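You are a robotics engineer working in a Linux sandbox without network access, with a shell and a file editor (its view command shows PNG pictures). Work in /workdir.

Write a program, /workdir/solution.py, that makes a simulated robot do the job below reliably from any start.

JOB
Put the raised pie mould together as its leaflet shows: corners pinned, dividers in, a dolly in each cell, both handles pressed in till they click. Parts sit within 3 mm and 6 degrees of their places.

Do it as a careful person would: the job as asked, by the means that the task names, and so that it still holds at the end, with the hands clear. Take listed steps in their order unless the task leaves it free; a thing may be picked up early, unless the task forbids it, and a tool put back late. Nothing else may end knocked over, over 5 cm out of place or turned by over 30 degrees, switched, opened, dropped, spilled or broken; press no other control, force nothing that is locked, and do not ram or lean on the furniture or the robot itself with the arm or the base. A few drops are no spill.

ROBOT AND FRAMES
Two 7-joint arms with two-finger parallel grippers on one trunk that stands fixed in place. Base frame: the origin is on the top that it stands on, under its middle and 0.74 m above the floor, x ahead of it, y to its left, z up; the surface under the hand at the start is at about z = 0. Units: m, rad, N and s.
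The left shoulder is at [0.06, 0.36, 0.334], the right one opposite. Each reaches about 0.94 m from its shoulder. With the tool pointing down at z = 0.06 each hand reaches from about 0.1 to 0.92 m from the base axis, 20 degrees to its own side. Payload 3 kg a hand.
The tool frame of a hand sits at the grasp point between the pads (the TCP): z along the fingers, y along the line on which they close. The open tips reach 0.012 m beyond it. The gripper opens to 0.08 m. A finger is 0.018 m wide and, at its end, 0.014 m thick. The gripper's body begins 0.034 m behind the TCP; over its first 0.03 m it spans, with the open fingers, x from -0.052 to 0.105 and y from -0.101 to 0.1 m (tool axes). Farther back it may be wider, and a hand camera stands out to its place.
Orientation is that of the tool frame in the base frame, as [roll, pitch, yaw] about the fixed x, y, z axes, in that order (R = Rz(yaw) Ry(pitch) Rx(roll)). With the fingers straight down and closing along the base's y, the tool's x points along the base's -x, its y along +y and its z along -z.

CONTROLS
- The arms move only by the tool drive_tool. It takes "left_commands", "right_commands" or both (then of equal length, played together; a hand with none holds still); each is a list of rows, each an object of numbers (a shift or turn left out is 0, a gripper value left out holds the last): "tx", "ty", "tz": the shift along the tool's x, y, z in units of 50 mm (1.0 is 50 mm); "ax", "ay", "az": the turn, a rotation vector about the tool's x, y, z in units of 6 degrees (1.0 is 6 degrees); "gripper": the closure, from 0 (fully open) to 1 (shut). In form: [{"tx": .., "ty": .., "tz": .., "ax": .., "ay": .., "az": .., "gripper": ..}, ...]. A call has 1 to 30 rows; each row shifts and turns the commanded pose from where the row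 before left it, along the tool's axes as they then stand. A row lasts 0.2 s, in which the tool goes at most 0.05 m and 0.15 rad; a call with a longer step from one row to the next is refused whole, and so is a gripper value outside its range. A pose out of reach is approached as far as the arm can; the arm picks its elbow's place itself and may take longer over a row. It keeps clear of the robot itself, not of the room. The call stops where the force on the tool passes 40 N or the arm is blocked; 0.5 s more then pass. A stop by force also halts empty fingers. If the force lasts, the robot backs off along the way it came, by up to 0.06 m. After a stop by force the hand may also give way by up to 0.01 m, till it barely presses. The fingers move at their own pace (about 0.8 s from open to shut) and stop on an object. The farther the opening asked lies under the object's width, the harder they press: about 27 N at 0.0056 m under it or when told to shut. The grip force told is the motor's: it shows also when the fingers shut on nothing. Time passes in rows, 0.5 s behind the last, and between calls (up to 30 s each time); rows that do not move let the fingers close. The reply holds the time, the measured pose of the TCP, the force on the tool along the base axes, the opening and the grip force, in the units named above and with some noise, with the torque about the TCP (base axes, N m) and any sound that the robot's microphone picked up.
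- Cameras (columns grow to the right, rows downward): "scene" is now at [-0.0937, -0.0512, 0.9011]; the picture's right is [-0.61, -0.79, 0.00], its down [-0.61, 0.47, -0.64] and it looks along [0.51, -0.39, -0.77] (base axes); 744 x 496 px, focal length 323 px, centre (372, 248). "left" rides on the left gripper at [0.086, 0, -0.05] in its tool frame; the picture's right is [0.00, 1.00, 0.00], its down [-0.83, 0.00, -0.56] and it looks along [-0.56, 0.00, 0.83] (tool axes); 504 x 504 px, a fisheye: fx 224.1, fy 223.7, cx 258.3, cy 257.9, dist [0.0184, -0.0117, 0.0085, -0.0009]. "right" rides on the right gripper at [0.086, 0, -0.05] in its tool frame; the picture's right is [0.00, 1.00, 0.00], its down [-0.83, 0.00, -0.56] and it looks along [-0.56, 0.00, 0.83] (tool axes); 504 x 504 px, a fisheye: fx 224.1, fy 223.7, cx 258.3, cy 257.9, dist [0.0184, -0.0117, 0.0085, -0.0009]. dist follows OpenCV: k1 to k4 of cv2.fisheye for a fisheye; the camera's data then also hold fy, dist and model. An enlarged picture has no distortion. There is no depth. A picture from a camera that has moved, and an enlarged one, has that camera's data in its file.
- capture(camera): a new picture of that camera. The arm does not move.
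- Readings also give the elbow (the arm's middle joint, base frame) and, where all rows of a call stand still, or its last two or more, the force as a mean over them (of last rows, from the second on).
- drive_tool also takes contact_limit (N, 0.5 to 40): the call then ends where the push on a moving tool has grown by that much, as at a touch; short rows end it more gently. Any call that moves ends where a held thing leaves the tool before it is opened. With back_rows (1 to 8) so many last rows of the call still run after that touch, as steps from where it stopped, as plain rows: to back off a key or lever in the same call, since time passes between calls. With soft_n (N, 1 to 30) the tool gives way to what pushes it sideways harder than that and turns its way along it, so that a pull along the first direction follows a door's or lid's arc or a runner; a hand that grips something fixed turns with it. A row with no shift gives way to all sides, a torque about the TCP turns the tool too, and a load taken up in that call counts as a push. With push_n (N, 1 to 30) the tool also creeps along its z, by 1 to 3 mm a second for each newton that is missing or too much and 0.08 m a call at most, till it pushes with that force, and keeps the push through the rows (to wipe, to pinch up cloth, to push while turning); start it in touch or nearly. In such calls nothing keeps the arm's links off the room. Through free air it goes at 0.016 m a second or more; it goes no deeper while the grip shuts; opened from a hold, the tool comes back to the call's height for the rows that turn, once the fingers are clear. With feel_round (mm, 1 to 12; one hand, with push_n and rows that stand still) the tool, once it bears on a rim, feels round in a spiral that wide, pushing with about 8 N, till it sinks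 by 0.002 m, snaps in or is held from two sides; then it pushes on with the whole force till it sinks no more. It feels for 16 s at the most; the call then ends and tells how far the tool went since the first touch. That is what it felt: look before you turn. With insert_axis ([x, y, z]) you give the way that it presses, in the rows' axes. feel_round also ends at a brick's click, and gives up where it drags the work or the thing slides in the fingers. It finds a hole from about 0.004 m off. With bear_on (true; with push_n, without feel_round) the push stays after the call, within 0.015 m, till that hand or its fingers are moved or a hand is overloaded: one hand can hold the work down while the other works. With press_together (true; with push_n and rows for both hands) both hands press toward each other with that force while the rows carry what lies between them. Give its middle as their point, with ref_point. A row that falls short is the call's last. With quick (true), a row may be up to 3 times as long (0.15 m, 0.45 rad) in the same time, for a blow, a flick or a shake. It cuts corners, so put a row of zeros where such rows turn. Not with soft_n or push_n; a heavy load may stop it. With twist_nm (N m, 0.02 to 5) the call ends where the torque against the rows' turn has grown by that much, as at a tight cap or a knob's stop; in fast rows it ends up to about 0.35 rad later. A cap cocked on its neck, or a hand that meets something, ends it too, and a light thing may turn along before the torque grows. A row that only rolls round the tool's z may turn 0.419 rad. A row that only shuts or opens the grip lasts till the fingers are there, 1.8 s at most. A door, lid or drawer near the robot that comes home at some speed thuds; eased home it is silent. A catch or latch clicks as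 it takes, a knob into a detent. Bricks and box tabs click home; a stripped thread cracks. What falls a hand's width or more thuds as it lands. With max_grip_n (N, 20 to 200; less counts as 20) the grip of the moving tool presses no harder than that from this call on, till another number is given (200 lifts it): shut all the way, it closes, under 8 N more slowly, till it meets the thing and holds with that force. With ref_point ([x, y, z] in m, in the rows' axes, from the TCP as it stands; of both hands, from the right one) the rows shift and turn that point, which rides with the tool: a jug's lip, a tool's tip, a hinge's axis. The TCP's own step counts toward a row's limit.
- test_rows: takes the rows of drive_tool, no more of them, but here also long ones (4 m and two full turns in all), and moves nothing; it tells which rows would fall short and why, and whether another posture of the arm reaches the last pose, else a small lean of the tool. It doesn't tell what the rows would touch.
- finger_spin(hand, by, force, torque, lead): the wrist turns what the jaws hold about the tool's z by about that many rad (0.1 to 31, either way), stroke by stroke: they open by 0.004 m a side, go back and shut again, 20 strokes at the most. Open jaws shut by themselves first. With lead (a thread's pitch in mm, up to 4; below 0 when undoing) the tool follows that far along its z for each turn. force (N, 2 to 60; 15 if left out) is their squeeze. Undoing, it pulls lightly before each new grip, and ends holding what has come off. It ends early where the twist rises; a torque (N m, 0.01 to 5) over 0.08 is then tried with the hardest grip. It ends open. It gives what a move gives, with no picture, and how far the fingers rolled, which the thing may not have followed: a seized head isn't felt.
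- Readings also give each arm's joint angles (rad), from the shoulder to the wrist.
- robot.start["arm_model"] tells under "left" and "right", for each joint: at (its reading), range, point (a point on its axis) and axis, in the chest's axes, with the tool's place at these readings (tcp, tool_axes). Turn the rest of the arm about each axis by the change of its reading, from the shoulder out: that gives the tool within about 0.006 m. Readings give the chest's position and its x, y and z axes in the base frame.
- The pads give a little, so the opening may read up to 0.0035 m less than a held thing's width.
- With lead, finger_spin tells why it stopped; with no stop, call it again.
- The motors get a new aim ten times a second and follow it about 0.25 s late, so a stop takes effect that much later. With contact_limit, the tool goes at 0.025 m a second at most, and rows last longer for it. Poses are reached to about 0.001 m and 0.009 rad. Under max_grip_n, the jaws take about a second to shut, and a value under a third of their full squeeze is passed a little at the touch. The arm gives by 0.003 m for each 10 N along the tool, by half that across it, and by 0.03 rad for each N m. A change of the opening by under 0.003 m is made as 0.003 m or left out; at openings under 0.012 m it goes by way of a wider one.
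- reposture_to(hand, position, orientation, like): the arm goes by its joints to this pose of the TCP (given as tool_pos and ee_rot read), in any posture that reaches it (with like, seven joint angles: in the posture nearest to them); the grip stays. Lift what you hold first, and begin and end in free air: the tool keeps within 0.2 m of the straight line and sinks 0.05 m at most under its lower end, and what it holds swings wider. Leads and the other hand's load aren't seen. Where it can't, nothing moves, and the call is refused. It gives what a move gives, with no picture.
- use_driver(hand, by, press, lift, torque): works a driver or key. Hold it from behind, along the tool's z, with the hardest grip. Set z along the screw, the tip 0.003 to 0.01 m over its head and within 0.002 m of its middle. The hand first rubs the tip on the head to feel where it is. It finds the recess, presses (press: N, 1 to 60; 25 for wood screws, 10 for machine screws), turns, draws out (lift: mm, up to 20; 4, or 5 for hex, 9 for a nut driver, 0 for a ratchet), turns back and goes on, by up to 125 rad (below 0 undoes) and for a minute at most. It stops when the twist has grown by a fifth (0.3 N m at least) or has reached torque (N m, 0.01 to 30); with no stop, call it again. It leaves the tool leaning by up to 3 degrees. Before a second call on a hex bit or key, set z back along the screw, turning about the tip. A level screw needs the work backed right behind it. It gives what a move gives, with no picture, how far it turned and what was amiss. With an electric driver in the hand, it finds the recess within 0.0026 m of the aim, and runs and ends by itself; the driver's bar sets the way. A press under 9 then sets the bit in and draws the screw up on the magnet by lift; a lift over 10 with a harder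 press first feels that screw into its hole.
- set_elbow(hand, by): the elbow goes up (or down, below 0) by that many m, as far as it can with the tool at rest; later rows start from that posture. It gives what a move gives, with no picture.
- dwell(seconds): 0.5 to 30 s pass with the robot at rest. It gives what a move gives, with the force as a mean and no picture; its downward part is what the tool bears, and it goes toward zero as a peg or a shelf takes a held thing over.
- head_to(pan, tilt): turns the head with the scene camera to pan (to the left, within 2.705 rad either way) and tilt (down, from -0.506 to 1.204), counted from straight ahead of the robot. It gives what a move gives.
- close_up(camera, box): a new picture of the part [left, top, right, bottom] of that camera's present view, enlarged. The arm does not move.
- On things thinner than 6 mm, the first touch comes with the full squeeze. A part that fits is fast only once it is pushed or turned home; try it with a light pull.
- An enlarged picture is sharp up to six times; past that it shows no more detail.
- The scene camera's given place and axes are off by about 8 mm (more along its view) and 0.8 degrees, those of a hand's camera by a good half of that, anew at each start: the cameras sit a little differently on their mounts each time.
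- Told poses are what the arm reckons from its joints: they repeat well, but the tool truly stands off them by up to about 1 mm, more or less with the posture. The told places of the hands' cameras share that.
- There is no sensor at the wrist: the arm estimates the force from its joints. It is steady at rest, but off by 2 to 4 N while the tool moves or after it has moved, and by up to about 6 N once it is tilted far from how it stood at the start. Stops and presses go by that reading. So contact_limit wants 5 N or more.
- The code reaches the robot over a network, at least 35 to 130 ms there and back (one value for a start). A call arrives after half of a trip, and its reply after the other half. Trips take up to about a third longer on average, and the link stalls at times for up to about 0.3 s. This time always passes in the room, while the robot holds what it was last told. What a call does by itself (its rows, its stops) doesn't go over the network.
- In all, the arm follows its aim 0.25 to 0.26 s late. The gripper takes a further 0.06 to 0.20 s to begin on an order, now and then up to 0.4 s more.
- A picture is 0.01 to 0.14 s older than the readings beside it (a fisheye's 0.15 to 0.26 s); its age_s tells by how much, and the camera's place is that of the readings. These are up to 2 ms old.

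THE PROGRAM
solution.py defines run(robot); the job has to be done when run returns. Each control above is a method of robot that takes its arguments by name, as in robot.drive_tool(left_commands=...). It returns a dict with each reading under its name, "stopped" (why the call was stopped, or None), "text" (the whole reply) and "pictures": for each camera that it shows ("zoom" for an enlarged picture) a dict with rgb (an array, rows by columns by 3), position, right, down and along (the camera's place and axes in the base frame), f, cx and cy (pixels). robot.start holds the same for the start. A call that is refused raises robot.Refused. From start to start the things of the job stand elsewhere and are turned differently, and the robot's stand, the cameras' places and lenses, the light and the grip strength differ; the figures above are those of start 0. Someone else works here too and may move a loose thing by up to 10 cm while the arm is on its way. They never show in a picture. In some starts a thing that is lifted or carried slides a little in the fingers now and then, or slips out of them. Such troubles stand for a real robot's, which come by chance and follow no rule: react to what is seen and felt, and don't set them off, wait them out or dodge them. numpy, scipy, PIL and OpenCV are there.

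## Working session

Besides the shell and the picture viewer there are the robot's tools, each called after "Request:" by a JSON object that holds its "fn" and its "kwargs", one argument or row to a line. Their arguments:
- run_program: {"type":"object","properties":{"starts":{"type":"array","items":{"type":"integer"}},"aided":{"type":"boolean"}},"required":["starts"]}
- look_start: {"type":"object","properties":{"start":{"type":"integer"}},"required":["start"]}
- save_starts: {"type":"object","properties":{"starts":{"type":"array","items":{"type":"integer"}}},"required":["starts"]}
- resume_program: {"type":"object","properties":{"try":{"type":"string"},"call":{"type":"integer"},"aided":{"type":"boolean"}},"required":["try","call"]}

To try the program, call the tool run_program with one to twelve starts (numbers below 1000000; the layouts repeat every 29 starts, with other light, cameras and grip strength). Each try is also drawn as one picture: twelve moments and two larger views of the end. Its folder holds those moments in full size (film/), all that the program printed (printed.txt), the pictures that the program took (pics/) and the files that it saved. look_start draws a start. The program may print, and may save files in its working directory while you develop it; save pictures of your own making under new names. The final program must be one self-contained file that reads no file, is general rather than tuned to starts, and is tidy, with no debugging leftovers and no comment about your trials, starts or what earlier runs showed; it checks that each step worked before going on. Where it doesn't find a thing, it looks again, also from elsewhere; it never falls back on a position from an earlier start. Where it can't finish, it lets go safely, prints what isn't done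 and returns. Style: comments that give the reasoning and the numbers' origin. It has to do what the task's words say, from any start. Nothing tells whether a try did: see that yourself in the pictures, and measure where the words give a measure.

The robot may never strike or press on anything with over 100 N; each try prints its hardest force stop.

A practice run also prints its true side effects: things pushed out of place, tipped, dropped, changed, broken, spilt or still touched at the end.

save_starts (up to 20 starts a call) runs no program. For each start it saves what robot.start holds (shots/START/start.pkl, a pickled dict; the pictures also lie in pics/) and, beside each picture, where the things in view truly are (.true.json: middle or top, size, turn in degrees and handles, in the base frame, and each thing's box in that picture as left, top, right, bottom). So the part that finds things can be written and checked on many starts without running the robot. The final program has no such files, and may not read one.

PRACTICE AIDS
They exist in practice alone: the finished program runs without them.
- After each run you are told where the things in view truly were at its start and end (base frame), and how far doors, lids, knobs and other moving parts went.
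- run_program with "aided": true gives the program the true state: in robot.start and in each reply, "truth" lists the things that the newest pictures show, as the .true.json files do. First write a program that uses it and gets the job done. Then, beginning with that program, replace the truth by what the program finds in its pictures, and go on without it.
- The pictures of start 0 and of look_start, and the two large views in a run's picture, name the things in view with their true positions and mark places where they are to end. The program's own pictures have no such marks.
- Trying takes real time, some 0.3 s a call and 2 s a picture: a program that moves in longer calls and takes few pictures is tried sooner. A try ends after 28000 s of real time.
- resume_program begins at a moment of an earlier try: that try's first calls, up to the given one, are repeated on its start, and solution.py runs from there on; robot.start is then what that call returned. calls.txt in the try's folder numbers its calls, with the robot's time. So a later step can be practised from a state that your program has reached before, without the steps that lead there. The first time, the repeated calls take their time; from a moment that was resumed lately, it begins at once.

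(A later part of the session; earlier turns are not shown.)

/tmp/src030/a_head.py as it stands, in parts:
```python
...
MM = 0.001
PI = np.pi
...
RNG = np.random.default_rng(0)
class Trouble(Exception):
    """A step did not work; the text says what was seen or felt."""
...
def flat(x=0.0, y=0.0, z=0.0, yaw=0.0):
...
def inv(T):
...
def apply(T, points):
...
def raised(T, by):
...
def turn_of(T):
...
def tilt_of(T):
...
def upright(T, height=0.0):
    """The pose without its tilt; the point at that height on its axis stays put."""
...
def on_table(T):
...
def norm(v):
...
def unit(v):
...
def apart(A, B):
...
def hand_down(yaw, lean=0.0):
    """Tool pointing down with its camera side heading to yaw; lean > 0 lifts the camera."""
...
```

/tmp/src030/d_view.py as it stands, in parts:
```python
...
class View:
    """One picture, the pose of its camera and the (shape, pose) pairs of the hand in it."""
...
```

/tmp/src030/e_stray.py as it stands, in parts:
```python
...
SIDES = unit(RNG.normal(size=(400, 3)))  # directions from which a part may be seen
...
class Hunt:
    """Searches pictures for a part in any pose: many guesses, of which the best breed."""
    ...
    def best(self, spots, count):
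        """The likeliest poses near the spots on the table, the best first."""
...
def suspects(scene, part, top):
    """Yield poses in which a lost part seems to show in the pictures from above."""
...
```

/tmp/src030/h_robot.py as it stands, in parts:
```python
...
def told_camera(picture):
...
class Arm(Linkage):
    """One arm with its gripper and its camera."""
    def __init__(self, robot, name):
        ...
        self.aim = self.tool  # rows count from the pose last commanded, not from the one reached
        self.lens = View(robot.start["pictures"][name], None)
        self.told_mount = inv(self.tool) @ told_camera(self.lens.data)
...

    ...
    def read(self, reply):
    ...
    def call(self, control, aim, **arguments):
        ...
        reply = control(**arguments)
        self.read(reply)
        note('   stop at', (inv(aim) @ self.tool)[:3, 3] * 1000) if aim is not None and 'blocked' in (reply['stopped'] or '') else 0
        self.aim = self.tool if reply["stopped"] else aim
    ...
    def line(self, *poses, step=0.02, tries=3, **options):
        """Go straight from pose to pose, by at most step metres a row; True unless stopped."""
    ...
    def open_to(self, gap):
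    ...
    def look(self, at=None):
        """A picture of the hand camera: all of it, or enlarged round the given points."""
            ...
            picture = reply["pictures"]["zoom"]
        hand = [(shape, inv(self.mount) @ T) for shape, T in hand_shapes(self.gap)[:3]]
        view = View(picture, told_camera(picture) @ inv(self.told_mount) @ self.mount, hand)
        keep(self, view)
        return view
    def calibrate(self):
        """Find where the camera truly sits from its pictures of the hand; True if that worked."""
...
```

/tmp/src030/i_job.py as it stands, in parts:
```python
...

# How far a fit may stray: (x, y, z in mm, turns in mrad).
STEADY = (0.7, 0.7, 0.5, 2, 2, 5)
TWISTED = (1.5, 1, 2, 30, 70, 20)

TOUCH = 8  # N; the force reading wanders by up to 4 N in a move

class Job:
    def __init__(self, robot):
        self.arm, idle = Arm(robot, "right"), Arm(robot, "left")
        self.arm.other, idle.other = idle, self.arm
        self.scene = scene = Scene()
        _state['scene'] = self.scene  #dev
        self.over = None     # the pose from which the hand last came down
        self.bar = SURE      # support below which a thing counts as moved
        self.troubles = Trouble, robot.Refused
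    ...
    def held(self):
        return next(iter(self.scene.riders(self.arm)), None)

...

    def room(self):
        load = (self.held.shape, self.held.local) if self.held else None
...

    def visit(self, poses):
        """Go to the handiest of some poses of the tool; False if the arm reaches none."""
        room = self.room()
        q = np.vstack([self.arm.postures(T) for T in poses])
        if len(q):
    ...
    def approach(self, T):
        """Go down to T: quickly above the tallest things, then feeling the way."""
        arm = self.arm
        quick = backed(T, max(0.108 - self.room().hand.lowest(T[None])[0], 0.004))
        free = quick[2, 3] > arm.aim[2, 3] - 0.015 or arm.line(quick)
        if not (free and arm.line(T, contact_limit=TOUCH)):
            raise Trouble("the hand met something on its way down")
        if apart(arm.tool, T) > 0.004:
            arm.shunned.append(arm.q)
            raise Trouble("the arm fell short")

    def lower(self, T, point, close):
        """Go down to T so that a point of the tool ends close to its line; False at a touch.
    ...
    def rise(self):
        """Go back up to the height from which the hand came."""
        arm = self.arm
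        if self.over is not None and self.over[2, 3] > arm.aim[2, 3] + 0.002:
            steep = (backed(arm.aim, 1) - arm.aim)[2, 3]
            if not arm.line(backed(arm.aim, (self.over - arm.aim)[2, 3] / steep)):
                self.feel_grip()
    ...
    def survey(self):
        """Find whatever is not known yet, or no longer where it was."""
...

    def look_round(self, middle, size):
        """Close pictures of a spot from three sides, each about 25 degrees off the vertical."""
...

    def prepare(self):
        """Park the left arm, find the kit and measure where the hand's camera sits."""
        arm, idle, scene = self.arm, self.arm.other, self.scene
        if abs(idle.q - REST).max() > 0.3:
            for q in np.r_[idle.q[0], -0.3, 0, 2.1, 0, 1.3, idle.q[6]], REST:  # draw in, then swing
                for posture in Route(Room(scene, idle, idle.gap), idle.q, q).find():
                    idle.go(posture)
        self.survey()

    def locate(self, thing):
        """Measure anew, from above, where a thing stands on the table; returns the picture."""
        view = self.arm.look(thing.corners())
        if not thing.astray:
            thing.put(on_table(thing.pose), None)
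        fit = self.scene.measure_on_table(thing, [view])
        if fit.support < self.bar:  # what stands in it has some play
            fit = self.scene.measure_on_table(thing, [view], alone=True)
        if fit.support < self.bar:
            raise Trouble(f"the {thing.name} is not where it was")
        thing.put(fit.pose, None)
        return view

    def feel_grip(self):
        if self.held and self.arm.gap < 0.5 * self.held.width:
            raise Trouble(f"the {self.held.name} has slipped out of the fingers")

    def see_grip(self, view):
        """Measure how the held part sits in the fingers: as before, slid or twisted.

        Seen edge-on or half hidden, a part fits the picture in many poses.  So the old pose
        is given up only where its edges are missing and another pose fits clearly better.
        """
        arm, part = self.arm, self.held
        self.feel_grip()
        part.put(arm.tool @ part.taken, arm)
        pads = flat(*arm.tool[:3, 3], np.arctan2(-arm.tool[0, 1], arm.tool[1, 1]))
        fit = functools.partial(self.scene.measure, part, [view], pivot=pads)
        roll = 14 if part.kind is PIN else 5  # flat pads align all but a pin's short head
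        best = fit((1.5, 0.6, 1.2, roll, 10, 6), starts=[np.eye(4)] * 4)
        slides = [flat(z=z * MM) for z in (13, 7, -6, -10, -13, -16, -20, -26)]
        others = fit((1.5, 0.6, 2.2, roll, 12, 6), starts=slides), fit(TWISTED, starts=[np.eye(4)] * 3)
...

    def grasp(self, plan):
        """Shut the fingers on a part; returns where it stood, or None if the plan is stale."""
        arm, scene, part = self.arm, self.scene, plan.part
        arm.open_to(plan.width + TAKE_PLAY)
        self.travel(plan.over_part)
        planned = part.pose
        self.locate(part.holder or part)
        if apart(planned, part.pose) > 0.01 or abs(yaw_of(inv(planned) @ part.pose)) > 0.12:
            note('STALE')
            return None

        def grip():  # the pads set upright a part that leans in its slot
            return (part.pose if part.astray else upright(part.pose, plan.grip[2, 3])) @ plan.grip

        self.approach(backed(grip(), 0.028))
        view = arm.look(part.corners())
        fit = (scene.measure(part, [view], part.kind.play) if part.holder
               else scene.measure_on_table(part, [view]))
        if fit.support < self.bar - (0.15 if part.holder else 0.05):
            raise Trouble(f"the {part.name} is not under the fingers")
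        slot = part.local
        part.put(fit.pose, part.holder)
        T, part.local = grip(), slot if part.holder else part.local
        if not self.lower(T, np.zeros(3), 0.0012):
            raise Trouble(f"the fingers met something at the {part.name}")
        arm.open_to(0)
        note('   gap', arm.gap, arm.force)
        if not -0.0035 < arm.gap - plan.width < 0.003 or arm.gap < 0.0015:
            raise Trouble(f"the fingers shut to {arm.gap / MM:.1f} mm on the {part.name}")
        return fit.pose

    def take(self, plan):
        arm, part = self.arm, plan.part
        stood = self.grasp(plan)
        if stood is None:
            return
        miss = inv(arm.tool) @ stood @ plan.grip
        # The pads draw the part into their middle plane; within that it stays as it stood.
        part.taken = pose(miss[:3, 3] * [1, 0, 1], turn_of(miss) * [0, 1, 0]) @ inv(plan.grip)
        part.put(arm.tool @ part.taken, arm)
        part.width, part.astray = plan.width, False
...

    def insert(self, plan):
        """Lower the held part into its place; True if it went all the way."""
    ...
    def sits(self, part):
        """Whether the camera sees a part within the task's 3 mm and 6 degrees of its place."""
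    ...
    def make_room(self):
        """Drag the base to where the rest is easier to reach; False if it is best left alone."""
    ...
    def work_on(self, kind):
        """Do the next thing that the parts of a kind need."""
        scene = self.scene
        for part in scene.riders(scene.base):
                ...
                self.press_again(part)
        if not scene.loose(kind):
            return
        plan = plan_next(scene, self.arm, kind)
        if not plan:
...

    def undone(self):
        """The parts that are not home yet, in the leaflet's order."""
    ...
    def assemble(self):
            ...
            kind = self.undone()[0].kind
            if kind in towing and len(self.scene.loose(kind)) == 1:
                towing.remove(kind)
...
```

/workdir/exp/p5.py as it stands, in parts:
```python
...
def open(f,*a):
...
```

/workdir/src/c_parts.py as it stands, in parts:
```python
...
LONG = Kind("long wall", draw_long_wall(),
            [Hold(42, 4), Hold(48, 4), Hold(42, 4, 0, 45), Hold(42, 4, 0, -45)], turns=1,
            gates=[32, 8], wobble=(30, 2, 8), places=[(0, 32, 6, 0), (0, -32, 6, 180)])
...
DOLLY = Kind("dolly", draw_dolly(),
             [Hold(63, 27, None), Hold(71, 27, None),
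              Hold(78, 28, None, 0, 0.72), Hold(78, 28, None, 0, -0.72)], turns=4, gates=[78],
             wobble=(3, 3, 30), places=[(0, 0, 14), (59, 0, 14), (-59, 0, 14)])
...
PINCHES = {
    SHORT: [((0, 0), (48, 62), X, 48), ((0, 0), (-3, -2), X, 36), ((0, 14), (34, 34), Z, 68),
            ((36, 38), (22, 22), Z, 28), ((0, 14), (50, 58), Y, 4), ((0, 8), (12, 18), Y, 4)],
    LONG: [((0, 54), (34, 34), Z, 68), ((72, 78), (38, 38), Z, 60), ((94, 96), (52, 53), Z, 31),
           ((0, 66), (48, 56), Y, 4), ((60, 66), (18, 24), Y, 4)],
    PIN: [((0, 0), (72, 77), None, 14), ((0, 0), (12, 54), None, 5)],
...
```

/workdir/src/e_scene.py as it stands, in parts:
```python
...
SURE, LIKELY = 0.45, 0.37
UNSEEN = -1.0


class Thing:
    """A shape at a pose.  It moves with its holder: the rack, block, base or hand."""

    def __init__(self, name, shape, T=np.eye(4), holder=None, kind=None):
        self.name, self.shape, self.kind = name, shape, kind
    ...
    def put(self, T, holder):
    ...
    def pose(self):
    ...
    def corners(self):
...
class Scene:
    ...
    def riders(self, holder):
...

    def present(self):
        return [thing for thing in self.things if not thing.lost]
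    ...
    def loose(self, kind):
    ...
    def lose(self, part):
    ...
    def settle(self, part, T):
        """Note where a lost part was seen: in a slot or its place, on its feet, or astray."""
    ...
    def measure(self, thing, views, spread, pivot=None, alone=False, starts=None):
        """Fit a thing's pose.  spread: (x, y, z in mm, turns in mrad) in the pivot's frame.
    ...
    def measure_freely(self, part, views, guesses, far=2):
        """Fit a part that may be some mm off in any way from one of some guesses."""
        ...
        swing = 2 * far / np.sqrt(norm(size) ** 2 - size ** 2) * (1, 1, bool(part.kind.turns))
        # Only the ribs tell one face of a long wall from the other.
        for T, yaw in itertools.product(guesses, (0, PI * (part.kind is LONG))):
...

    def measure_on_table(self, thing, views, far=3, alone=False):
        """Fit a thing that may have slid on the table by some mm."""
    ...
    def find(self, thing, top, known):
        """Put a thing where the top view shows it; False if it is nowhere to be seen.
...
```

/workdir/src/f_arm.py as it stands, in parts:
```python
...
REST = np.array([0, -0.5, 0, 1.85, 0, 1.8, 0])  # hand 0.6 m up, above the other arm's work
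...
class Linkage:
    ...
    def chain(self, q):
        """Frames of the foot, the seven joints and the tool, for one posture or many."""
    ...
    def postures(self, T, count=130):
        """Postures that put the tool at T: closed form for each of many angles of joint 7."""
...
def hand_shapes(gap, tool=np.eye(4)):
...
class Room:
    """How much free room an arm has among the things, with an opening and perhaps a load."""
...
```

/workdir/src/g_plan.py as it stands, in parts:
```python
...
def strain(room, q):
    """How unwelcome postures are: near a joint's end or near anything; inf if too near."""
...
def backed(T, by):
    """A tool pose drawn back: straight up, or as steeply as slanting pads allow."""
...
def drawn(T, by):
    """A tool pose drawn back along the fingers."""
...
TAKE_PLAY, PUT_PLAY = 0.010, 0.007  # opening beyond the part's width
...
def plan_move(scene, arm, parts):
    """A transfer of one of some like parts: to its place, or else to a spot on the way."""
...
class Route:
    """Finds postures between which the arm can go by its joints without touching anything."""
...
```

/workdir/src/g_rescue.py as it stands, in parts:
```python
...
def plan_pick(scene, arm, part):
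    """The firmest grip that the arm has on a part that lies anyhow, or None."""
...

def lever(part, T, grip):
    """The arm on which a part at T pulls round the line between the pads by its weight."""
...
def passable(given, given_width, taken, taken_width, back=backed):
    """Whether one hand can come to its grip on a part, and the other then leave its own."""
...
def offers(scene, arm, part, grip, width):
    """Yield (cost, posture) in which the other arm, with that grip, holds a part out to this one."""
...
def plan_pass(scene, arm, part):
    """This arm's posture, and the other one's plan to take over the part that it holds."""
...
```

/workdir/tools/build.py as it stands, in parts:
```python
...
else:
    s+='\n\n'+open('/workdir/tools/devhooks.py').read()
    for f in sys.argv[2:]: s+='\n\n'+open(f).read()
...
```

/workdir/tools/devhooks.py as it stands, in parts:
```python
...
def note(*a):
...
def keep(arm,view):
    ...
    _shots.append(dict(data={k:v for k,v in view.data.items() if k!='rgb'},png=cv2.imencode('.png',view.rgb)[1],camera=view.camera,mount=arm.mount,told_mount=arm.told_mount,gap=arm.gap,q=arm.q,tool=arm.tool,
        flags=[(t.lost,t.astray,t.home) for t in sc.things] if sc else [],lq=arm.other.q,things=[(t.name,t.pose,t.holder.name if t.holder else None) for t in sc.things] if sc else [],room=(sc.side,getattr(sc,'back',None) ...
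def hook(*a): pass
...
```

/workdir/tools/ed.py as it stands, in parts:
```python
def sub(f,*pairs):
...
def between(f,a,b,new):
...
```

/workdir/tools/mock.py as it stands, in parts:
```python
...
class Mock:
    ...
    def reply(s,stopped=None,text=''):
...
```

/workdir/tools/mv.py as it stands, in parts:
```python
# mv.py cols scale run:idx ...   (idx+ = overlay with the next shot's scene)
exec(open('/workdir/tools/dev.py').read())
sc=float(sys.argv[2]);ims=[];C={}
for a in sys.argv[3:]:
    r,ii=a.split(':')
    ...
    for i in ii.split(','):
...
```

```bash
cd /workdir && python - <<'EOF'
exec(open('tools/ed.py').read())
sub('h_robot.py','''        self.lens = View(''','''        self.over = None      # the pose from which the hand last came down
        self.lens = View(''')
sub('i_job.py','''        self.arm, idle = Arm(robot, "right"), Arm(robot, "left")
        self.arm.other, idle.other = idle, self.arm
''','''        self.arm, self.left = Arm(robot, "right"), Arm(robot, "left")
        self.arm.other, self.left.other = self.left, self.arm
''','''        self.over = None     # the pose from which the hand last came down
''','','''        return next(iter(self.scene.riders(self.arm)), None)''','''        return self.scene.load(self.arm)''',
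'''        room = self.room()
        q = np.vstack''','''        room = self.room(self.arm)
        q = np.vstack''',"self.room().hand.lowest","self.room(arm).hand.lowest",
"if self.over is not None and self.over[2, 3] >","if arm.over is not None and arm.over[2, 3] >","(self.over - arm.aim)","(arm.over - arm.aim)")
between('i_job.py','    def room(self):','    def visit(','''    def room(self, arm):
        load = self.scene.load(arm)
        return Room(self.scene, arm, arm.gap, load, load and (load.shape, load.local))

    def travel(self, q, arm=None):
        arm = arm or self.arm
        arm.over, room = None, self.room(arm)
        for _ in range(3):
            exact = all(map(arm.go, Route(room, arm.q, q).find()))
            there = np.allclose(arm.aim, arm.chain(q)[8])
            if exact or there and np.isfinite(strain(room, arm.q[None])[0]):
                arm.over = arm.aim
                return self.feel_grip()
        arm.shunned.append(q)
        raise Trouble("the arm does not take the posture that was planned")

    def park(self, arm):
        if abs(arm.q - REST).max() > 0.3:
            self.travel(REST, arm)

''')
between('i_job.py','    def prepare(self):','    def see_grip(','''    def prepare(self):
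        """Park the left arm, find the kit and measure where the hand's camera sits."""
        left = self.left
        if abs(left.q - REST).max() > 0.3:  # draw it in before it swings
            self.travel(np.r_[left.q[0], -0.3, 0, 2.1, 0, 1.3, left.q[6]], left)
            self.park(left)
        self.survey()

    def locate(self, thing):
        """Measure anew, from above, where a thing is; returns the picture."""
        view = self.arm.look(thing.corners())
        if thing.astray:
            fit = self.scene.measure_freely(thing, [view], [thing.pose], 1)
        else:
            thing.put(on_table(thing.pose), None)
            fit = self.scene.measure_on_table(thing, [view])
            if fit.support < self.bar:  # what stands in it has some play
                fit = self.scene.measure_on_table(thing, [view], alone=True)
        if fit.support < self.bar - 0.1 * thing.astray:
            raise Trouble(f"the {thing.name} is not where it was")
        thing.put(fit.pose, thing.holder)
        return view

    def slipped(self):
        """The parts that a hand should hold, but on which its fingers have shut too far."""
        return [part for arm in (self.arm, self.left) for part in self.scene.riders(arm)
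                if arm.gap < 0.5 * part.width]

    def feel_grip(self):
        for part in self.slipped():
            raise Trouble(f"the {part.name} has slipped out of the fingers")

    def see_hold(self, part, views):
        """Measure from scratch how a part sits in a hand: slid, swung or, if round, spun."""
        hand = part.holder
        guesses = [raised(part.pose, -z * MM) for z in (0, 7, 14)]
        guesses += [hand.tool @ pose(turn=swing * Y) @ part.local for swing in (-0.3, -0.15, 0.15, 0.3)]
        spins = np.arange(-1, 2) * PI / 6 if part.kind is DOLLY else [0]
        fit = self.scene.measure_freely(part, views, [T @ flat(yaw=a) for T in guesses for a in spins])
        note('HOLD', part.name, (inv(hand.tool) @ fit.pose - part.local) @ np.r_[part.shape.middle(), 1] * 1000, turn_of(inv(hand.tool) @ fit.pose @ inv(part.local)), '%.2f %d' % (fit.support, fit.evidence))
        if fit.support > LIKELY:
            part.put(fit.pose, hand)
            part.taken = part.local

''')
between('i_job.py','    def grasp(self, plan):','    def insert(','''    def grasp(self, plan):
        """Shut the fingers on a part; returns where it stood, or None if the plan is stale."""
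        arm, scene, part = self.arm, self.scene, plan.part
        slotted = bool(part.holder) and not part.astray
        arm.open_to(plan.width + TAKE_PLAY)
        self.travel(plan.over_part)
        planned = part.pose
        above = self.locate(part.holder if slotted else part)
        if apart(planned, part.pose) > 0.01 or norm(turn_of(inv(planned) @ part.pose)) > 0.12:
            note('STALE')
            return None

        def grip():  # the pads set upright a part that leans in its slot
            return (part.pose if part.astray else upright(part.pose, plan.grip[2, 3])) @ plan.grip

        self.approach(backed(grip(), 0.028))
        view = arm.look(part.corners())
        fit = (scene.measure(part, [view], part.kind.play) if slotted else
               scene.measure_freely(part, [above, view], [part.pose], 1) if part.astray else
               scene.measure_on_table(part, [above, view]))
        if fit.support < self.bar - (0.15 if slotted or part.astray else 0.05):
            raise Trouble(f"the {part.name} is not under the fingers")
        slot = part.local
        part.put(fit.pose, part.holder)
        T, part.local = grip(), slot if slotted else part.local
        pinch = plan.place is None
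        if not self.lower(backed(T, 0.004 * pinch), np.zeros(3), 0.0012):
            raise Trouble(f"the fingers met something at the {part.name}")
        if pinch:  # a flat part is 3 or 4 mm high: the tips have to touch what it lies on
            arm.line(backed(arm.aim, -0.011), step=0.002, contact_limit=6)
            arm.line(arm.tool)
            note('   pinch', (arm.tool - T)[:3, 3] * 1000, arm.force)
        self.shut(arm, plan)
        return fit.pose

    def shut(self, arm, plan):
        """The pads give by up to 3.5 mm; a part that is pinched askew turns and gets narrower."""
        arm.open_to(0)
        note('   gap', arm.gap, arm.force)
        least = max(plan.width - (0.018 if plan.place is None else 0.0035), 0.0015)
        if not least < arm.gap < plan.width + 0.003:
            raise Trouble(f"the fingers shut to {arm.gap / MM:.1f} mm on the {plan.part.name}")

    def take(self, plan):
        arm, part = self.arm, plan.part
        stood = self.grasp(plan)
        if stood is None:
            return
        giver, width = part.holder, part.width
        part.astray = plan.place is None
        if part.astray:
            part.taken, part.width = squared(part.kind, inv(arm.tool) @ stood), float(arm.gap)
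        else:  # the pads draw the part into their middle plane; within that it stays as it stood
            miss = inv(arm.tool) @ stood @ plan.grip
            part.taken = pose(miss[:3, 3] * [1, 0, 1], turn_of(miss) * [0, 1, 0]) @ inv(plan.grip)
            part.width = plan.width
        part.put(arm.tool @ part.taken, arm)
        if giver is self.left:
            self.leave(giver, width)
        elif not arm.line(backed(arm.aim, 0.028), contact_limit=25):  # a pin stands 26 mm deep
            raise Trouble(f"the {part.name} did not come out freely")
        self.rise()
        self.feel_grip()

    def leave(self, arm, width):
        """Open a hand that shares a part with the other one, and take it out of the way."""
        arm.open_to(width + TAKE_PLAY)
        if not (arm.line(drawn(arm.aim, 0.03), step=0.006) and arm.line(drawn(arm.aim, 0.07))):
            raise Trouble("the hands caught on each other")
        self.park(arm)

    def pass_over(self):
        """Let the left hand take over the part that the right one holds."""
        arm, left, part = self.arm, self.left, self.held
        self.see_hold(part, [arm.look(part.corners())])
        q, plan = plan_pass(self.scene, arm, part)
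        note('PASS', plan.cost, plan.width, plan.grip[:3, 3], plan.grip[:3, 2])
        eyes = (arm, left) if left.calibrated or left.calibrate() else (arm,)
        left.open_to(plan.width + TAKE_PLAY)
        self.travel(q)
        self.travel(plan.over_part, left)
        views = [eye.look(part.corners()) for eye in eyes]
        self.see_hold(part, views)
        part.put(self.scene.right_way_round(part, views), arm)
        T = part.pose @ plan.grip
        if apart(drawn(T, apart(T, left.aim)), left.aim) > 0.03 or not passable(
                inv(part.local), part.width, plan.grip, plan.width, drawn, APART / 2):
            note('STALE')
            return self.park(left)
        try:
            if not (left.line(drawn(T, 0.05)) and left.line(T, contact_limit=TOUCH)):
                raise Trouble(f"the left hand met the {part.name} too early")
            self.shut(left, plan)
        except Trouble:
            self.leave(left, plan.width)
            raise
        width, part.width, part.astray = part.width, float(left.gap), True
        part.put(left.tool @ inv(plan.grip), left)
        self.leave(arm, width)

    def offer(self, part):
        """Let the left hand hold its part out upright, and see how it does so."""
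        choice = itertools.islice(offers(self.scene, self.arm, part, inv(part.local), part.width), 3)
        _, q = min(choice, key=lambda row: row[0], default=(0, None))
        if q is None:
            raise Trouble(f"the left hand has no way to hand back the {part.name}")
        self.park(self.arm)
        self.travel(q, self.left)
        self.see_hold(part, self.look_round(part, part.pose, 0.015))

''')
between('i_job.py','    def look_round(','    def prepare(','''    def look_round(self, part, T, margin):
        """Close pictures of a part at T from three sides, each about 25 degrees off the vertical."""
        views, middle = [], apply(T, part.shape.middle())
        size = norm(np.ptp(part.shape.corners(), axis=0)) / 2 + margin
        for side in np.arange(3) * 2 * PI / 3 + PI:
            for off in 0.1, 0.04:
                eye = flat(*middle[:2], 0.22 + middle[2], side) @ flat(off) @ flat(yaw=-side)
                poses = [eye @ hand_down(yaw, lean) @ pose(-self.arm.mount[:3, 3])
                         for yaw in np.arange(12) * PI / 6 for lean in (0.1, 0.4, 0.7)]
                if self.visit([P for P in poses
                               if unit(apply(inv(P @ self.arm.mount), middle))[2] > 0.92]):
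                    views.append(self.arm.look(middle + size * SIDES))
                    break
        return views

    def seek(self, part, top):
        """Find a lost part, however it lies: look closely wherever it seems to be."""
        scene = self.scene
        for guess in itertools.islice(suspects(scene, part, top), 5):
            views = self.look_round(part, guess, 0.025)
            if views:
                spots = apply(guess, part.shape.middle())[:2] + RNG.normal(0, 0.015, (3000, 2))
                guesses = [guess] + Hunt(scene, part, views).best(spots, 60000)
                fit = scene.measure_freely(part, views, guesses)
                note('SEEK', part.name, apply(fit.pose, part.shape.middle()), fit.pose[2, :3], fit.support, fit.evidence)
                if fit.support > LIKELY and apply(fit.pose, part.shape.points)[:, 2].min() > -0.005:
                    part.put(fit.pose, None)
                    scene.settle(part, scene.right_way_round(part, views))
                    return True
        return False

''')
sub('i_job.py','''        arm, part = self.arm, self.held
        arm.line(arm.aim)
        if part and arm.gap < 0.5 * part.width:
            self.scene.lose(part)
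        elif not part:
            arm.open_to(arm.gap + PUT_PLAY)
        self.rise()
''','''        arm = self.arm
        arm.line(arm.aim)
        if not self.held:
            arm.open_to(arm.gap + PUT_PLAY)
        for part in self.slipped():
            self.scene.lose(part)
        self.rise()
        if self.scene.things:
            self.park(self.left)
''')
between('i_job.py','''        if not scene.loose(kind):
            return
        plan = plan_next''','    def undone(','''        if self.held and self.held.astray:
            return self.pass_over()
        parts = sorted(scene.loose(kind), key=lambda part: -part.pose[1, 3])  # by the wall last
        for part in scene.riders(self.left):
            self.offer(part)
        parts = scene.riders(arm) + scene.riders(self.left) or parts
        for part in (part for part in parts if part.astray and not part.holder):
            plan = tilt_of(part.pose) < 0.5 and plan_move(scene, arm, [part])
            plan = plan or plan_pick(scene, arm, part)
            if plan:
                note('PICK', plan.cost, plan.width, plan.grip[:3, 3], plan.grip[:3, 2])
                return self.take(plan)
            raise Trouble(f"the hand has no way to pick up the {part.name}")
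        plan = plan_move(scene, arm, parts)
        if plan:
            note('MOVE', kind.name, plan.holder and plan.holder.name, plan.place[:2, 3], 'cost %.1f lean %.2f' % (plan.cost, np.arcsin(plan.grip[2, 0])), plan.over_part.round(1), plan.over_place.round(1), 't', _state['time'])
            if not self.held:
                self.take(plan)
            if self.held:
                self.put(plan)
        elif self.held:
            self.pass_over()
        elif parts and not self.make_room():
            raise Trouble(f"the hand has no way to move a {kind.name}")

''')
sub('i_job.py','''        """Do the next thing that the parts of a kind need."""
        scene = self.scene''','''        """Do the next thing that the parts of a kind need."""
        arm, scene = self.arm, self.scene''',"        q = np.vstack([self.arm.postures(T) for T in poses])","        q = np.vstack([np.zeros((0, 7))] + [self.arm.postures(T) for T in poses])",
'''            if kind in towing and len(self.scene.loose(kind)) == 1:''','''            if kind in towing and len(self.scene.loose(kind)) == 1 and not self.held:''')
sub('h_robot.py','''        self.read(reply)
        note('   stop at\'''','''        self.read(reply)
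        self.other.gap = reply[f"{self.other.name}_finger_gap"]
        note('   stop at\'''')
between('e_scene.py','''        # Only the ribs tell one face''','    def measure_on_table','''        for T in guesses:
            part.put(T, part.holder)
            for _ in range(2):
                fit = self.measure(part, views, (far, far, far, *swing),
                                   part.pose @ pose(part.shape.middle()), starts=[np.eye(4)])
                part.put(fit.pose, part.holder)
            fits.append(fit)
        part.put(before, part.holder)
        return max(fits, key=lambda fit: fit.evidence)

    def right_way_round(self, part, views):
        """A part's pose; that of a long wall is turned round if its ribs show on the other face."""
        if part.kind is not LONG:
            return part.pose
        fits = [self.measure(part, views, (0.5, 0.5, 0.5, 5, 5, 5), starts=[flat(yaw=yaw)])
                for yaw in (0, PI)]
        note('RIBS', [(round(f.evidence), f.count) for f in fits])
        # Ribs are faint, but on a bare face chance finds half as many edges as elsewhere.
        return max(fits, key=lambda fit: fit.evidence + 0.15 * fit.count).pose

''')
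sub('e_scene.py','''    def present(self):''','''    def load(self, arm):
        return next(iter(self.riders(arm)), None)

    def present(self):''')
sub('/workdir/tools/devhooks.py',"lq=arm.other.q,","lq=arm.other.q,hand=arm.name,")
EOF
python tools/build.py dev tools/resume.py; cat > exp/x9.py <<'EOF'
_un=Job.undone
def _undone(self):
    if 'n0' not in _state: _state['n0']=len(_un(self))
    u=_un(self)
    return [] if len(u)<_state['n0'] and not any(t.astray or t.lost for t in self.scene.things) else u
Job.undone=_undone
Job.withdraw=lambda s:None
EOF
python tools/build.py dev tools/resume.py exp/x9.py
```

```text
(no output)
```

Request:
{"fn": "resume_program", "kwargs": {
  "try": "020_start125",
  "call": 31
}}

```text
start 125: the program ran to its end; ended at 117 s after 27 calls; force stops 0; side effects: mould base is still touched; mould end is still touched; picture: runs/031_start125/film.png
truly, at the start (base frame, m): mould base middle [0.272, -0.398, 0.007], turned 175.0 degrees; long mould wall middle [0.351, -0.081, 0.044], turned -97.0 degrees; short mould wall middle [0.298, -0.018, 0.044], turned -97.0 degrees; copper divider middle [0.238, -0.011, 0.048], turned -97.0 degrees; long mould wall middle [0.41, -0.088, 0.044], turned -97.0 degrees; short mould wall middle [0.285, -0.13, 0.044], turned -97.0 degrees; copper divider middle [0.225, -0.122, 0.048], turned -97.0 degrees; corner pin middle [0.426, -0.525, 0.048], turned -89.0 degrees; corner pin middle [0.426, -0.568, 0.048], turned -89.0 degrees; corner pin middle [0.472, -0.523, 0.048], turned -89.0 degrees; corner pin middle [0.472, -0.567, 0.048], turned -89.0 degrees; pie dolly middle [0.189, -0.534, 0.045], turned -35.0 degrees; pie dolly middle [0.547, -0.598, 0.045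], turned -131.0 degrees; pie dolly middle [0.29, -0.564, 0.045], turned -4.0 degrees; mould handle middle [0.381, -0.506, 0.043], turned 1.0 degrees; mould handle middle [0.382, -0.588, 0.043], turned 1.0 degrees
truly, at the end (base frame, m): mould base middle [0.271, -0.398, 0.007], turned 174.0 degrees; long mould wall middle [0.351, -0.081, 0.044], turned -97.0 degrees; short mould wall middle [0.32, -0.458, 0.015], turned 106.0 degrees; copper divider middle [0.238, -0.011, 0.048], turned -97.0 degrees; long mould wall middle [0.41, -0.088, 0.044], turned -97.0 degrees; short mould wall middle [0.285, -0.13, 0.044], turned -97.0 degrees; copper divider middle [0.225, -0.122, 0.048], turned -97.0 degrees; corner pin middle [0.426, -0.525, 0.048], turned -89.0 degrees; corner pin middle [0.426, -0.568, 0.048], turned -89.0 degrees; corner pin middle [0.472, -0.523, 0.048], turned -89.0 degrees; corner pin middle [0.472, -0.567, 0.048], turned -89.0 degrees; pie dolly middle [0.189, -0.534, 0.045], turned -35.0 degrees; pie dolly middle [0.547, -0.598, 0.045], turned -131.0 degrees; pie dolly middle [0.29, -0.564, 0.045], turned -4.0 degrees; mould handle middle [0.381, -0.506, 0.043], turned 1.0 degrees; mould handle middle [0.382, -0.588, 0.043], turned 1.0 degrees
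 part.width = squared(part.kind, inv(arm.tool) @ stood), float(arm.gap)
                             ^^^^^^^
NameError: name 'squared' is not defined
```

```bash
cd /workdir && cat > tools/rl.sh <<'EOF'
grep -vE "   fit|route|score|   hunt|miss|calibrate \[" runs/$1*/log.txt | cut -c1-${3:-170} | tail -${2:-40}
EOF
sh tools/rl.sh 031
```

```text
[0] CASE 020_start125:8:short wall 60.0 60.0
[7] find tray 1.7313470442504948 [0.357 0.172] 0.03531478061483005
[10] SEEK short wall [ 0.32  -0.458  0.014] [-0.229  0.969 -0.092] 0.6070164820024548 324.6501122344631
[10] PICK 3.964589574485123 0.068 [-0.004  0.01   0.034] [ 0.405 -0.914 -0.   ]
[12]    pinch [ 0.151 -0.029 -2.616] [-0.1  0.7 -0.2]
[12]    gap 0.0677 [1.2 0.6 3.1]
[12] Traceback (most recent call last):
  File "solution.py", line 2570, in run
    try: _run(robot)
         ~~~~^^^^^^^
  File "solution.py", line 2545, in run
    job.assemble()
    ~~~~~~~~~~~~^^
  File "solution.py", line 2525, in assemble
    self.persist(functools.partial(self.work_on, kind))
    ~~~~~~~~~~~~^^^^^^^^^^^^^^^^^^^^^^^^^^^^^^^^^^^^^^^
  File "solution.py", line 2462, in persist
    return step()
  File "solution.py", line 2496, in work_on
    return self.take(plan)
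           ~~~~~~~~~^^^^^^
  File "solution.py", line 2231, in take
    part.taken, part.width = squared(part.kind, inv(arm.tool) @ stood), float(arm.gap)
                             ^^^^^^^
NameError: name 'squared' is not defined

[12] cpu 25.037763764
```

```bash
cd /workdir && python - <<'EOF'
exec(open('tools/ed.py').read())
sub('g_rescue.py','''def lever(''','''def squared(kind, T, gap):
    """A part's pose in the hand once the pads, which shut to that gap, have set it square."""
    faces = [T[1, :3] * (X + Y if axis is None else axis)
             for _, _, axis, width in PINCHES[kind] if abs(width * MM - gap) < 0.005]
    face = unit(max(faces, key=norm, default=T[1, :3]))
    return pose(turn=np.cross(T[:3, :3] @ face, Y)) @ T


def lever(''')
sub('i_job.py',"            part.taken, part.width = squared(part.kind, inv(arm.tool) @ stood), float(arm.gap)","            part.width = float(arm.gap)\n            part.taken = squared(part.kind, inv(arm.tool) @ stood, part.width)")
EOF
python tools/build.py dev tools/resume.py exp/x9.py
```

```text
(no output)
```

Request:
{"fn": "resume_program", "kwargs": {
  "try": "020_start125",
  "call": 31
}}

```text
start 125: the program ran to its end; ended at 132 s after 43 calls; force stops 0; side effects: mould end is still touched; picture: runs/032_start125/film.png
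truly, at the start (base frame, m): mould base middle [0.272, -0.398, 0.007], turned 175.0 degrees; long mould wall middle [0.351, -0.081, 0.044], turned -97.0 degrees; short mould wall middle [0.298, -0.018, 0.044], turned -97.0 degrees; copper divider middle [0.238, -0.011, 0.048], turned -97.0 degrees; long mould wall middle [0.41, -0.088, 0.044], turned -97.0 degrees; short mould wall middle [0.285, -0.13, 0.044], turned -97.0 degrees; copper divider middle [0.225, -0.122, 0.048], turned -97.0 degrees; corner pin middle [0.426, -0.525, 0.048], turned -89.0 degrees; corner pin middle [0.426, -0.568, 0.048], turned -89.0 degrees; corner pin middle [0.472, -0.523, 0.048], turned -89.0 degrees; corner pin middle [0.472, -0.567, 0.048], turned -89.0 degrees; pie dolly middle [0.189, -0.534, 0.045], turned -35.0 degrees; pie dolly middle [0.547, -0.598, 0.045], turned -131.0 degrees; pie dolly middle [0.29, -0.564, 0.045], turned -4.0 degrees; mould handle middle [0.381, -0.506, 0.043], turned 1.0 degrees; mould handle middle [0.382, -0.588, 0.043], turned 1.0 degrees
truly, at the end (base frame, m): mould base middle [0.269, -0.398, 0.007], turned 174.0 degrees; long mould wall middle [0.351, -0.081, 0.044], turned -97.0 degrees; short mould wall middle [0.382, -0.193, 0.215], turned -136.0 degrees; copper divider middle [0.238, -0.011, 0.048], turned -97.0 degrees; long mould wall middle [0.41, -0.088, 0.044], turned -97.0 degrees; short mould wall middle [0.285, -0.13, 0.044], turned -97.0 degrees; copper divider middle [0.225, -0.122, 0.048], turned -97.0 degrees; corner pin middle [0.426, -0.525, 0.048], turned -89.0 degrees; corner pin middle [0.426, -0.568, 0.048], turned -89.0 degrees; corner pin middle [0.472, -0.523, 0.048], turned -89.0 degrees; corner pin middle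 [0.472, -0.567, 0.048], turned -89.0 degrees; pie dolly middle [0.189, -0.534, 0.045], turned -35.0 degrees; pie dolly middle [0.547, -0.598, 0.045], turned -131.0 degrees; pie dolly middle [0.29, -0.564, 0.045], turned -4.0 degrees; mould handle middle [0.381, -0.506, 0.043], turned 1.0 degrees; mould handle middle [0.382, -0.588, 0.043], turned 1.0 degrees
  ^^^^^^^^^^^^^^^^^^^^^^^^^^^^^^^^^^^^^^^^^^^^^^^^^^^^^^^^^^^^^^^^^^^^^
TypeError: passable() takes from 4 to 5 positional arguments but 6 were given
```

Request:
{"fn": "resume_program", "kwargs": {
  "try": "019_start95",
  "call": 93
}}

```text
start 95: the program ran to its end; ended at 236 s after 40 calls; force stops 0; side effects: mould side is still touched; picture: runs/033_start95/film.png
truly, at the start (base frame, m): mould base middle [0.277, -0.462, 0.007], turned -5.0 degrees; long mould wall middle [0.286, -0.164, 0.044], turned -77.0 degrees; short mould wall middle [0.215, -0.123, 0.044], turned -77.0 degrees; copper divider middle [0.157, -0.136, 0.048], turned -77.0 degrees; long mould wall middle [0.345, -0.15, 0.044], turned -77.0 degrees; short mould wall middle [0.24, -0.232, 0.044], turned -77.0 degrees; copper divider middle [0.182, -0.245, 0.048], turned -77.0 degrees; corner pin middle [0.424, -0.619, 0.048], turned -78.0 degrees; corner pin middle [0.432, -0.661, 0.048], turned -78.0 degrees; corner pin middle [0.469, -0.608, 0.048], turned -78.0 degrees; corner pin middle [0.477, -0.651, 0.048], turned -78.0 degrees; pie dolly middle [0.447, -0.326, 0.045], turned -96.0 degrees; pie dolly middle [0.187, -0.609, 0.045], turned 44.0 degrees; pie dolly middle [0.298, -0.665, 0.045], turned 15.0 degrees; mould handle middle [0.376, -0.608, 0.043], turned 12.0 degrees; mould handle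 middle [0.393, -0.689, 0.043], turned 12.0 degrees
truly, at the end (base frame, m): mould base middle [0.367, -0.469, 0.007], turned -5.0 degrees; long mould wall middle [0.286, -0.164, 0.044], turned -77.0 degrees; short mould wall middle [0.456, -0.477, 0.04], turned 84.0 degrees; copper divider middle [0.157, -0.136, 0.048], turned -77.0 degrees; long mould wall middle [0.294, -0.079, 0.311], turned 54.0 degrees; short mould wall middle [0.277, -0.461, 0.04], turned 85.0 degrees; copper divider middle [0.182, -0.245, 0.048], turned -77.0 degrees; corner pin middle [0.424, -0.619, 0.048], turned -78.0 degrees; corner pin middle [0.432, -0.661, 0.048], turned -78.0 degrees; corner pin middle [0.469, -0.608, 0.048], turned -78.0 degrees; corner pin middle [0.477, -0.651, 0.048], turned -78.0 degrees; pie dolly middle [0.444, -0.32, 0.045], turned -92.0 degrees; pie dolly middle [0.187, -0.609, 0.045], turned 44.0 degrees; pie dolly middle [0.298, -0.665, 0.045], turned 15.0 degrees; mould handle middle [0.376, -0.608, 0.043], turned 12.0 degrees; mould handle middle [0.393, -0.689, 0.043], turned 12.0 degrees
  ^^^^^^^^^^^^^^^^^^^^^^^^^^^^^^^^^^^^^^^^^^^^^^^^^^^^^^^^^^^^^^^^^^^^^
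TypeError: passable() takes from 4 to 5 positional arguments but 6 were given
```

```bash
cd /workdir && sh tools/rl.sh 032 30; sh tools/rl.sh 033 30
```

```text
[10] PICK 3.9137455492143562 0.068 [-0.004  0.01   0.034] [ 0.407 -0.913 -0.   ]
[12]    pinch [ 0.111  0.177 -2.645] [-0.4  1.2  1.8]
[12]    gap 0.0677 [-0.9  2.5  3.8]
[13] HOLD short wall [-1.24   0.737 -0.163  0.   ] [ 0.016 -0.003  0.01 ] 0.57 153
[13] PASS 1.706857672323453 0.028 [0.037 0.    0.022] [-1.    -0.004  0.   ]
[16] refused [-0.119  0.     0.017  2.73   2.628 -0.288 -1.45 ] [-0.311 -0.206  0.036  2.517  2.     0.514 -1.672]
[18] HOLD short wall [ 4.402 -0.23  -0.759  0.   ] [-0.001 -0.052  0.01 ] 0.40 99
[18] Traceback (most recent call last):
  File "solution.py", line 2579, in run
    try: _run(robot)
         ~~~~^^^^^^^
  File "solution.py", line 2554, in run
    job.assemble()
    ~~~~~~~~~~~~^^
  File "solution.py", line 2534, in assemble
    self.persist(functools.partial(self.work_on, kind))
    ~~~~~~~~~~~~^^^^^^^^^^^^^^^^^^^^^^^^^^^^^^^^^^^^^^^
  File "solution.py", line 2471, in persist
    return step()
  File "solution.py", line 2495, in work_on
    return self.pass_over()
           ~~~~~~~~~~~~~~^^
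  File "solution.py", line 2274, in pass_over
    if apart(drawn(T, apart(T, left.aim)), left.aim) > 0.03 or not passable(
                                                                   ~~~~~~~~^
            inv(part.local), part.width, plan.grip, plan.width, drawn, APART / 2):
            ^^^^^^^^^^^^^^^^^^^^^^^^^^^^^^^^^^^^^^^^^^^^^^^^^^^^^^^^^^^^^^^^^^^^^
TypeError: passable() takes from 4 to 5 positional arguments but 6 were given

[18] cpu 28.861184363
[14]    pinch [-1.115  0.209 -2.001] [ 0.4 -0.2  3.3]
[14]    gap 0.0684 [0.8 0.1 1.1]
[15] HOLD long wall [ 0.121 -1.047  0.241  0.   ] [-0.008  0.004  0.003] 0.64 258
[15] PASS 3.626073633416304 0.004 [0.065 0.    0.023] [-0.999  0.     0.05 ]
[18] off posture [-0.319  0.197  0.118 -0.003  0.26   0.018 -0.238] 0.09351927516507323
[20] HOLD long wall [ 0.115 -0.467  0.676  0.   ] [ 0.004 -0.018  0.016] 0.53 377
[20] RIBS [(377, 1175), (218, 913)]
[20] Traceback (most recent call last):
  File "solution.py", line 2579, in run
    try: _run(robot)
         ~~~~^^^^^^^
  File "solution.py", line 2554, in run
    job.assemble()
    ~~~~~~~~~~~~^^
  File "solution.py", line 2534, in assemble
    self.persist(functools.partial(self.work_on, kind))
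    ~~~~~~~~~~~~^^^^^^^^^^^^^^^^^^^^^^^^^^^^^^^^^^^^^^^
  File "solution.py", line 2471, in persist
    return step()
  File "solution.py", line 2495, in work_on
    return self.pass_over()
           ~~~~~~~~~~~~~~^^
  File "solution.py", line 2274, in pass_over
    if apart(drawn(T, apart(T, left.aim)), left.aim) > 0.03 or not passable(
                                                                   ~~~~~~~~^
            inv(part.local), part.width, plan.grip, plan.width, drawn, APART / 2):
            ^^^^^^^^^^^^^^^^^^^^^^^^^^^^^^^^^^^^^^^^^^^^^^^^^^^^^^^^^^^^^^^^^^^^^
TypeError: passable() takes from 4 to 5 positional arguments but 6 were given

[20] cpu 21.556202136
```

```bash
cd /workdir && grep calibrate runs/03[23]*/log.txt | cut -c1-140; python tools/mv.py 4 0.66 032_start125:12,16,17 033_start95:14,18,19 032_start125:14,15
```

```text
runs/032_start125/log.txt:[16] calibrate [ 0.5 -0.9 -0.7  5.6  0.2 -5.1] 0.7779753766100282
runs/032_start125/log.txt:[16] calibrate [-0.   0.  -0.   0.4  0.  -0.2] 0.7786243526770816
runs/033_start95/log.txt:[18] calibrate [ 2.9  2.5  3.  11.  -2.   3.2] 0.7750579927540763
runs/033_start95/log.txt:[18] calibrate [ 0.1  0.1 -0.   0.7 -0.7  0.5] 0.7772951670324882
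```

View /workdir/view/a.png

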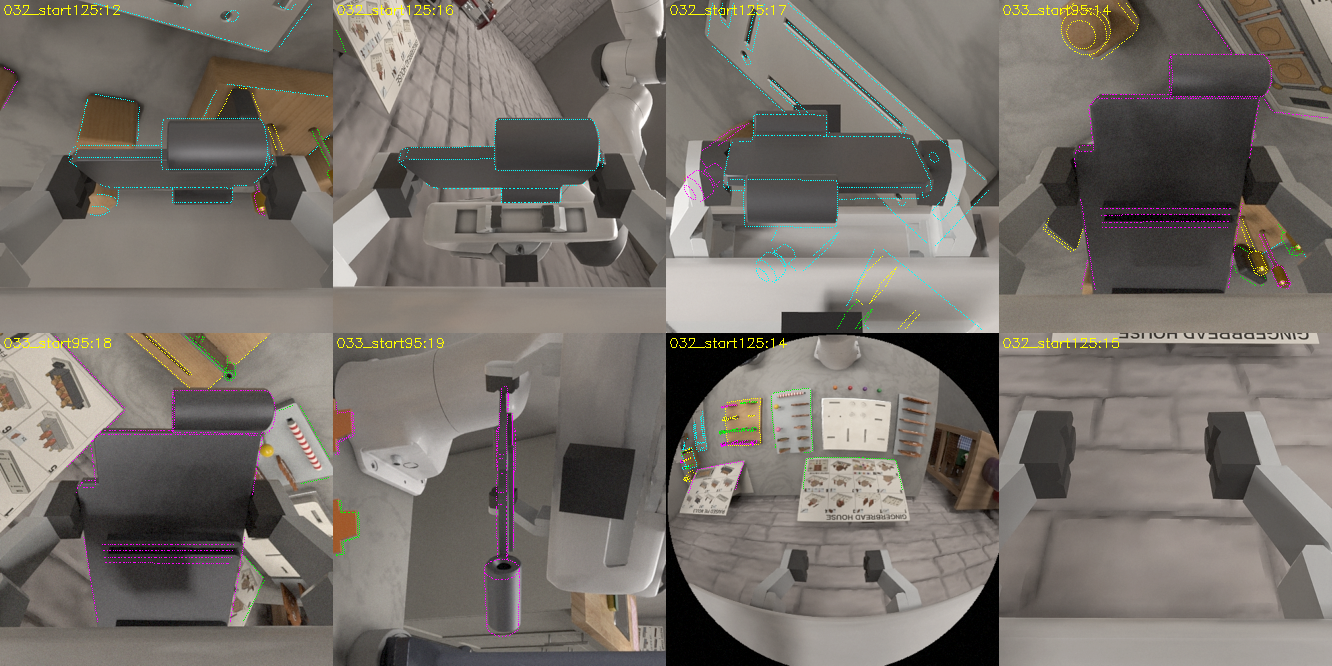

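```bash
cd /workdir && python - <<'EOF'
exec(open('tools/ed.py').read())
sub('h_robot.py','''        hand = [(shape, inv(self.mount) @ T) for shape, T in hand_shapes(self.gap)[:3]]
        view = View(picture, told_camera(picture) @ inv(self.told_mount) @ self.mount, hand)
''','''        camera = told_camera(picture) @ inv(self.told_mount) @ self.mount
        view = View(picture, camera, hand_shapes(self.gap, inv(self.mount))[:3]
                    + hand_shapes(self.other.gap, inv(camera) @ self.other.tool))
''')
between('e_scene.py','''        fits = [self.measure(part, views, (0.5''','    def measure_on_table','''        fits = [[self.measure(part, [view], NEARLY, starts=[flat(yaw=yaw)] * 2) for view in views]
                for yaw in (0, PI)]
        note('RIBS', [[(round(f.evidence), f.count) for f in row] for row in fits])
        # Ribs are faint, but on a bare face chance finds half as many edges as elsewhere.
        merit = [sum(fit.evidence + 0.15 * fit.count for fit in row) for row in fits]
        return part.pose @ flat(yaw=PI * np.argmax(merit))

''')
sub('e_scene.py','''UNSEEN = -1.0
''','''UNSEEN = -1.0

# How far a fit may stray: (x, y, z in mm, turns in mrad).
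STEADY = (0.7, 0.7, 0.5, 2, 2, 5)
NEARLY = (1.5, 1.5, 1.5, 8, 8, 8)  # as far as the two arms may disagree
TWISTED = (1.5, 1, 2, 30, 70, 20)
''')
sub('i_job.py','''# How far a fit may stray: (x, y, z in mm, turns in mrad).
STEADY = (0.7, 0.7, 0.5, 2, 2, 5)
TWISTED = (1.5, 1, 2, 30, 70, 20)

''','')
between('i_job.py','''        eyes = (arm, left) if''','''        try:
            if not (left.line''','''        sighted = left.calibrated or left.calibrate()
        left.open_to(plan.width + TAKE_PLAY)
        self.travel(q)
        self.travel(plan.over_part, left)
        planned, views = part.pose @ plan.grip, [arm.look(part.corners())]
        self.see_hold(part, views)
        T = part.pose @ plan.grip
        if apart(T, planned) > 0.004 or norm(turn_of(inv(planned) @ T)) > 0.1:
            note('STALE')
            return self.park(left)
        if sighted:
            views.append(left.look(part.corners()))
            fit = self.scene.measure(part, views[1:], NEARLY)
            note('   left sees', (fit.pose @ plan.grip - T)[:3, 3] * 1000, fit.support)
            T = fit.pose @ plan.grip if fit.support > LIKELY else T
        grip = inv(self.scene.right_way_round(part, views)) @ part.pose @ plan.grip
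''')
sub('i_job.py',"part.put(left.tool @ inv(plan.grip), left)","part.put(T @ inv(grip), left)")
EOF
python tools/build.py dev tools/resume.py exp/x9.py
```

```text
(no output)
```

Request:
{"fn": "resume_program", "kwargs": {
  "try": "020_start125",
  "call": 31
}}

```text
start 125: the program ran to its end; ended at 204 s after 87 calls; force stops 0; side effects: none; picture: runs/034_start125/film.png
truly, at the start (base frame, m): mould base middle [0.272, -0.398, 0.007], turned 175.0 degrees; long mould wall middle [0.351, -0.081, 0.044], turned -97.0 degrees; short mould wall middle [0.298, -0.018, 0.044], turned -97.0 degrees; copper divider middle [0.238, -0.011, 0.048], turned -97.0 degrees; long mould wall middle [0.41, -0.088, 0.044], turned -97.0 degrees; short mould wall middle [0.285, -0.13, 0.044], turned -97.0 degrees; copper divider middle [0.225, -0.122, 0.048], turned -97.0 degrees; corner pin middle [0.426, -0.525, 0.048], turned -89.0 degrees; corner pin middle [0.426, -0.568, 0.048], turned -89.0 degrees; corner pin middle [0.472, -0.523, 0.048], turned -89.0 degrees; corner pin middle [0.472, -0.567, 0.048], turned -89.0 degrees; pie dolly middle [0.189, -0.534, 0.045], turned -35.0 degrees; pie dolly middle [0.547, -0.598, 0.045], turned -131.0 degrees; pie dolly middle [0.29, -0.564, 0.045], turned -4.0 degrees; mould handle middle [0.381, -0.506, 0.043], turned 1.0 degrees; mould handle middle [0.382, -0.588, 0.043], turned 1.0 degrees
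truly, at the end (base frame, m): mould base middle [0.272, -0.398, 0.007], turned 175.0 degrees; long mould wall middle [0.351, -0.081, 0.044], turned -97.0 degrees; short mould wall middle [0.361, -0.407, 0.04], turned -96.0 degrees; copper divider middle [0.238, -0.011, 0.048], turned -97.0 degrees; long mould wall middle [0.41, -0.088, 0.044], turned -97.0 degrees; short mould wall middle [0.285, -0.13, 0.044], turned -97.0 degrees; copper divider middle [0.225, -0.122, 0.048], turned -97.0 degrees; corner pin middle [0.426, -0.525, 0.048], turned -89.0 degrees; corner pin middle [0.426, -0.568, 0.048], turned -89.0 degrees; corner pin middle [0.472, -0.523, 0.048], turned -89.0 degrees; corner pin middle [0.472, -0.567, 0.048], turned -89.0 degrees; pie dolly middle [0.189, -0.534, 0.045], turned -35.0 degrees; pie dolly middle [0.547, -0.598, 0.045], turned -131.0 degrees; pie dolly middle [0.29, -0.564, 0.045], turned -4.0 degrees; mould handle middle [0.381, -0.506, 0.043], turned 1.0 degrees; mould handle middle [0.382, -0.588, 0.043], turned 1.0 degrees
The mould is together: every part is in its place and both handles have clicked.
```

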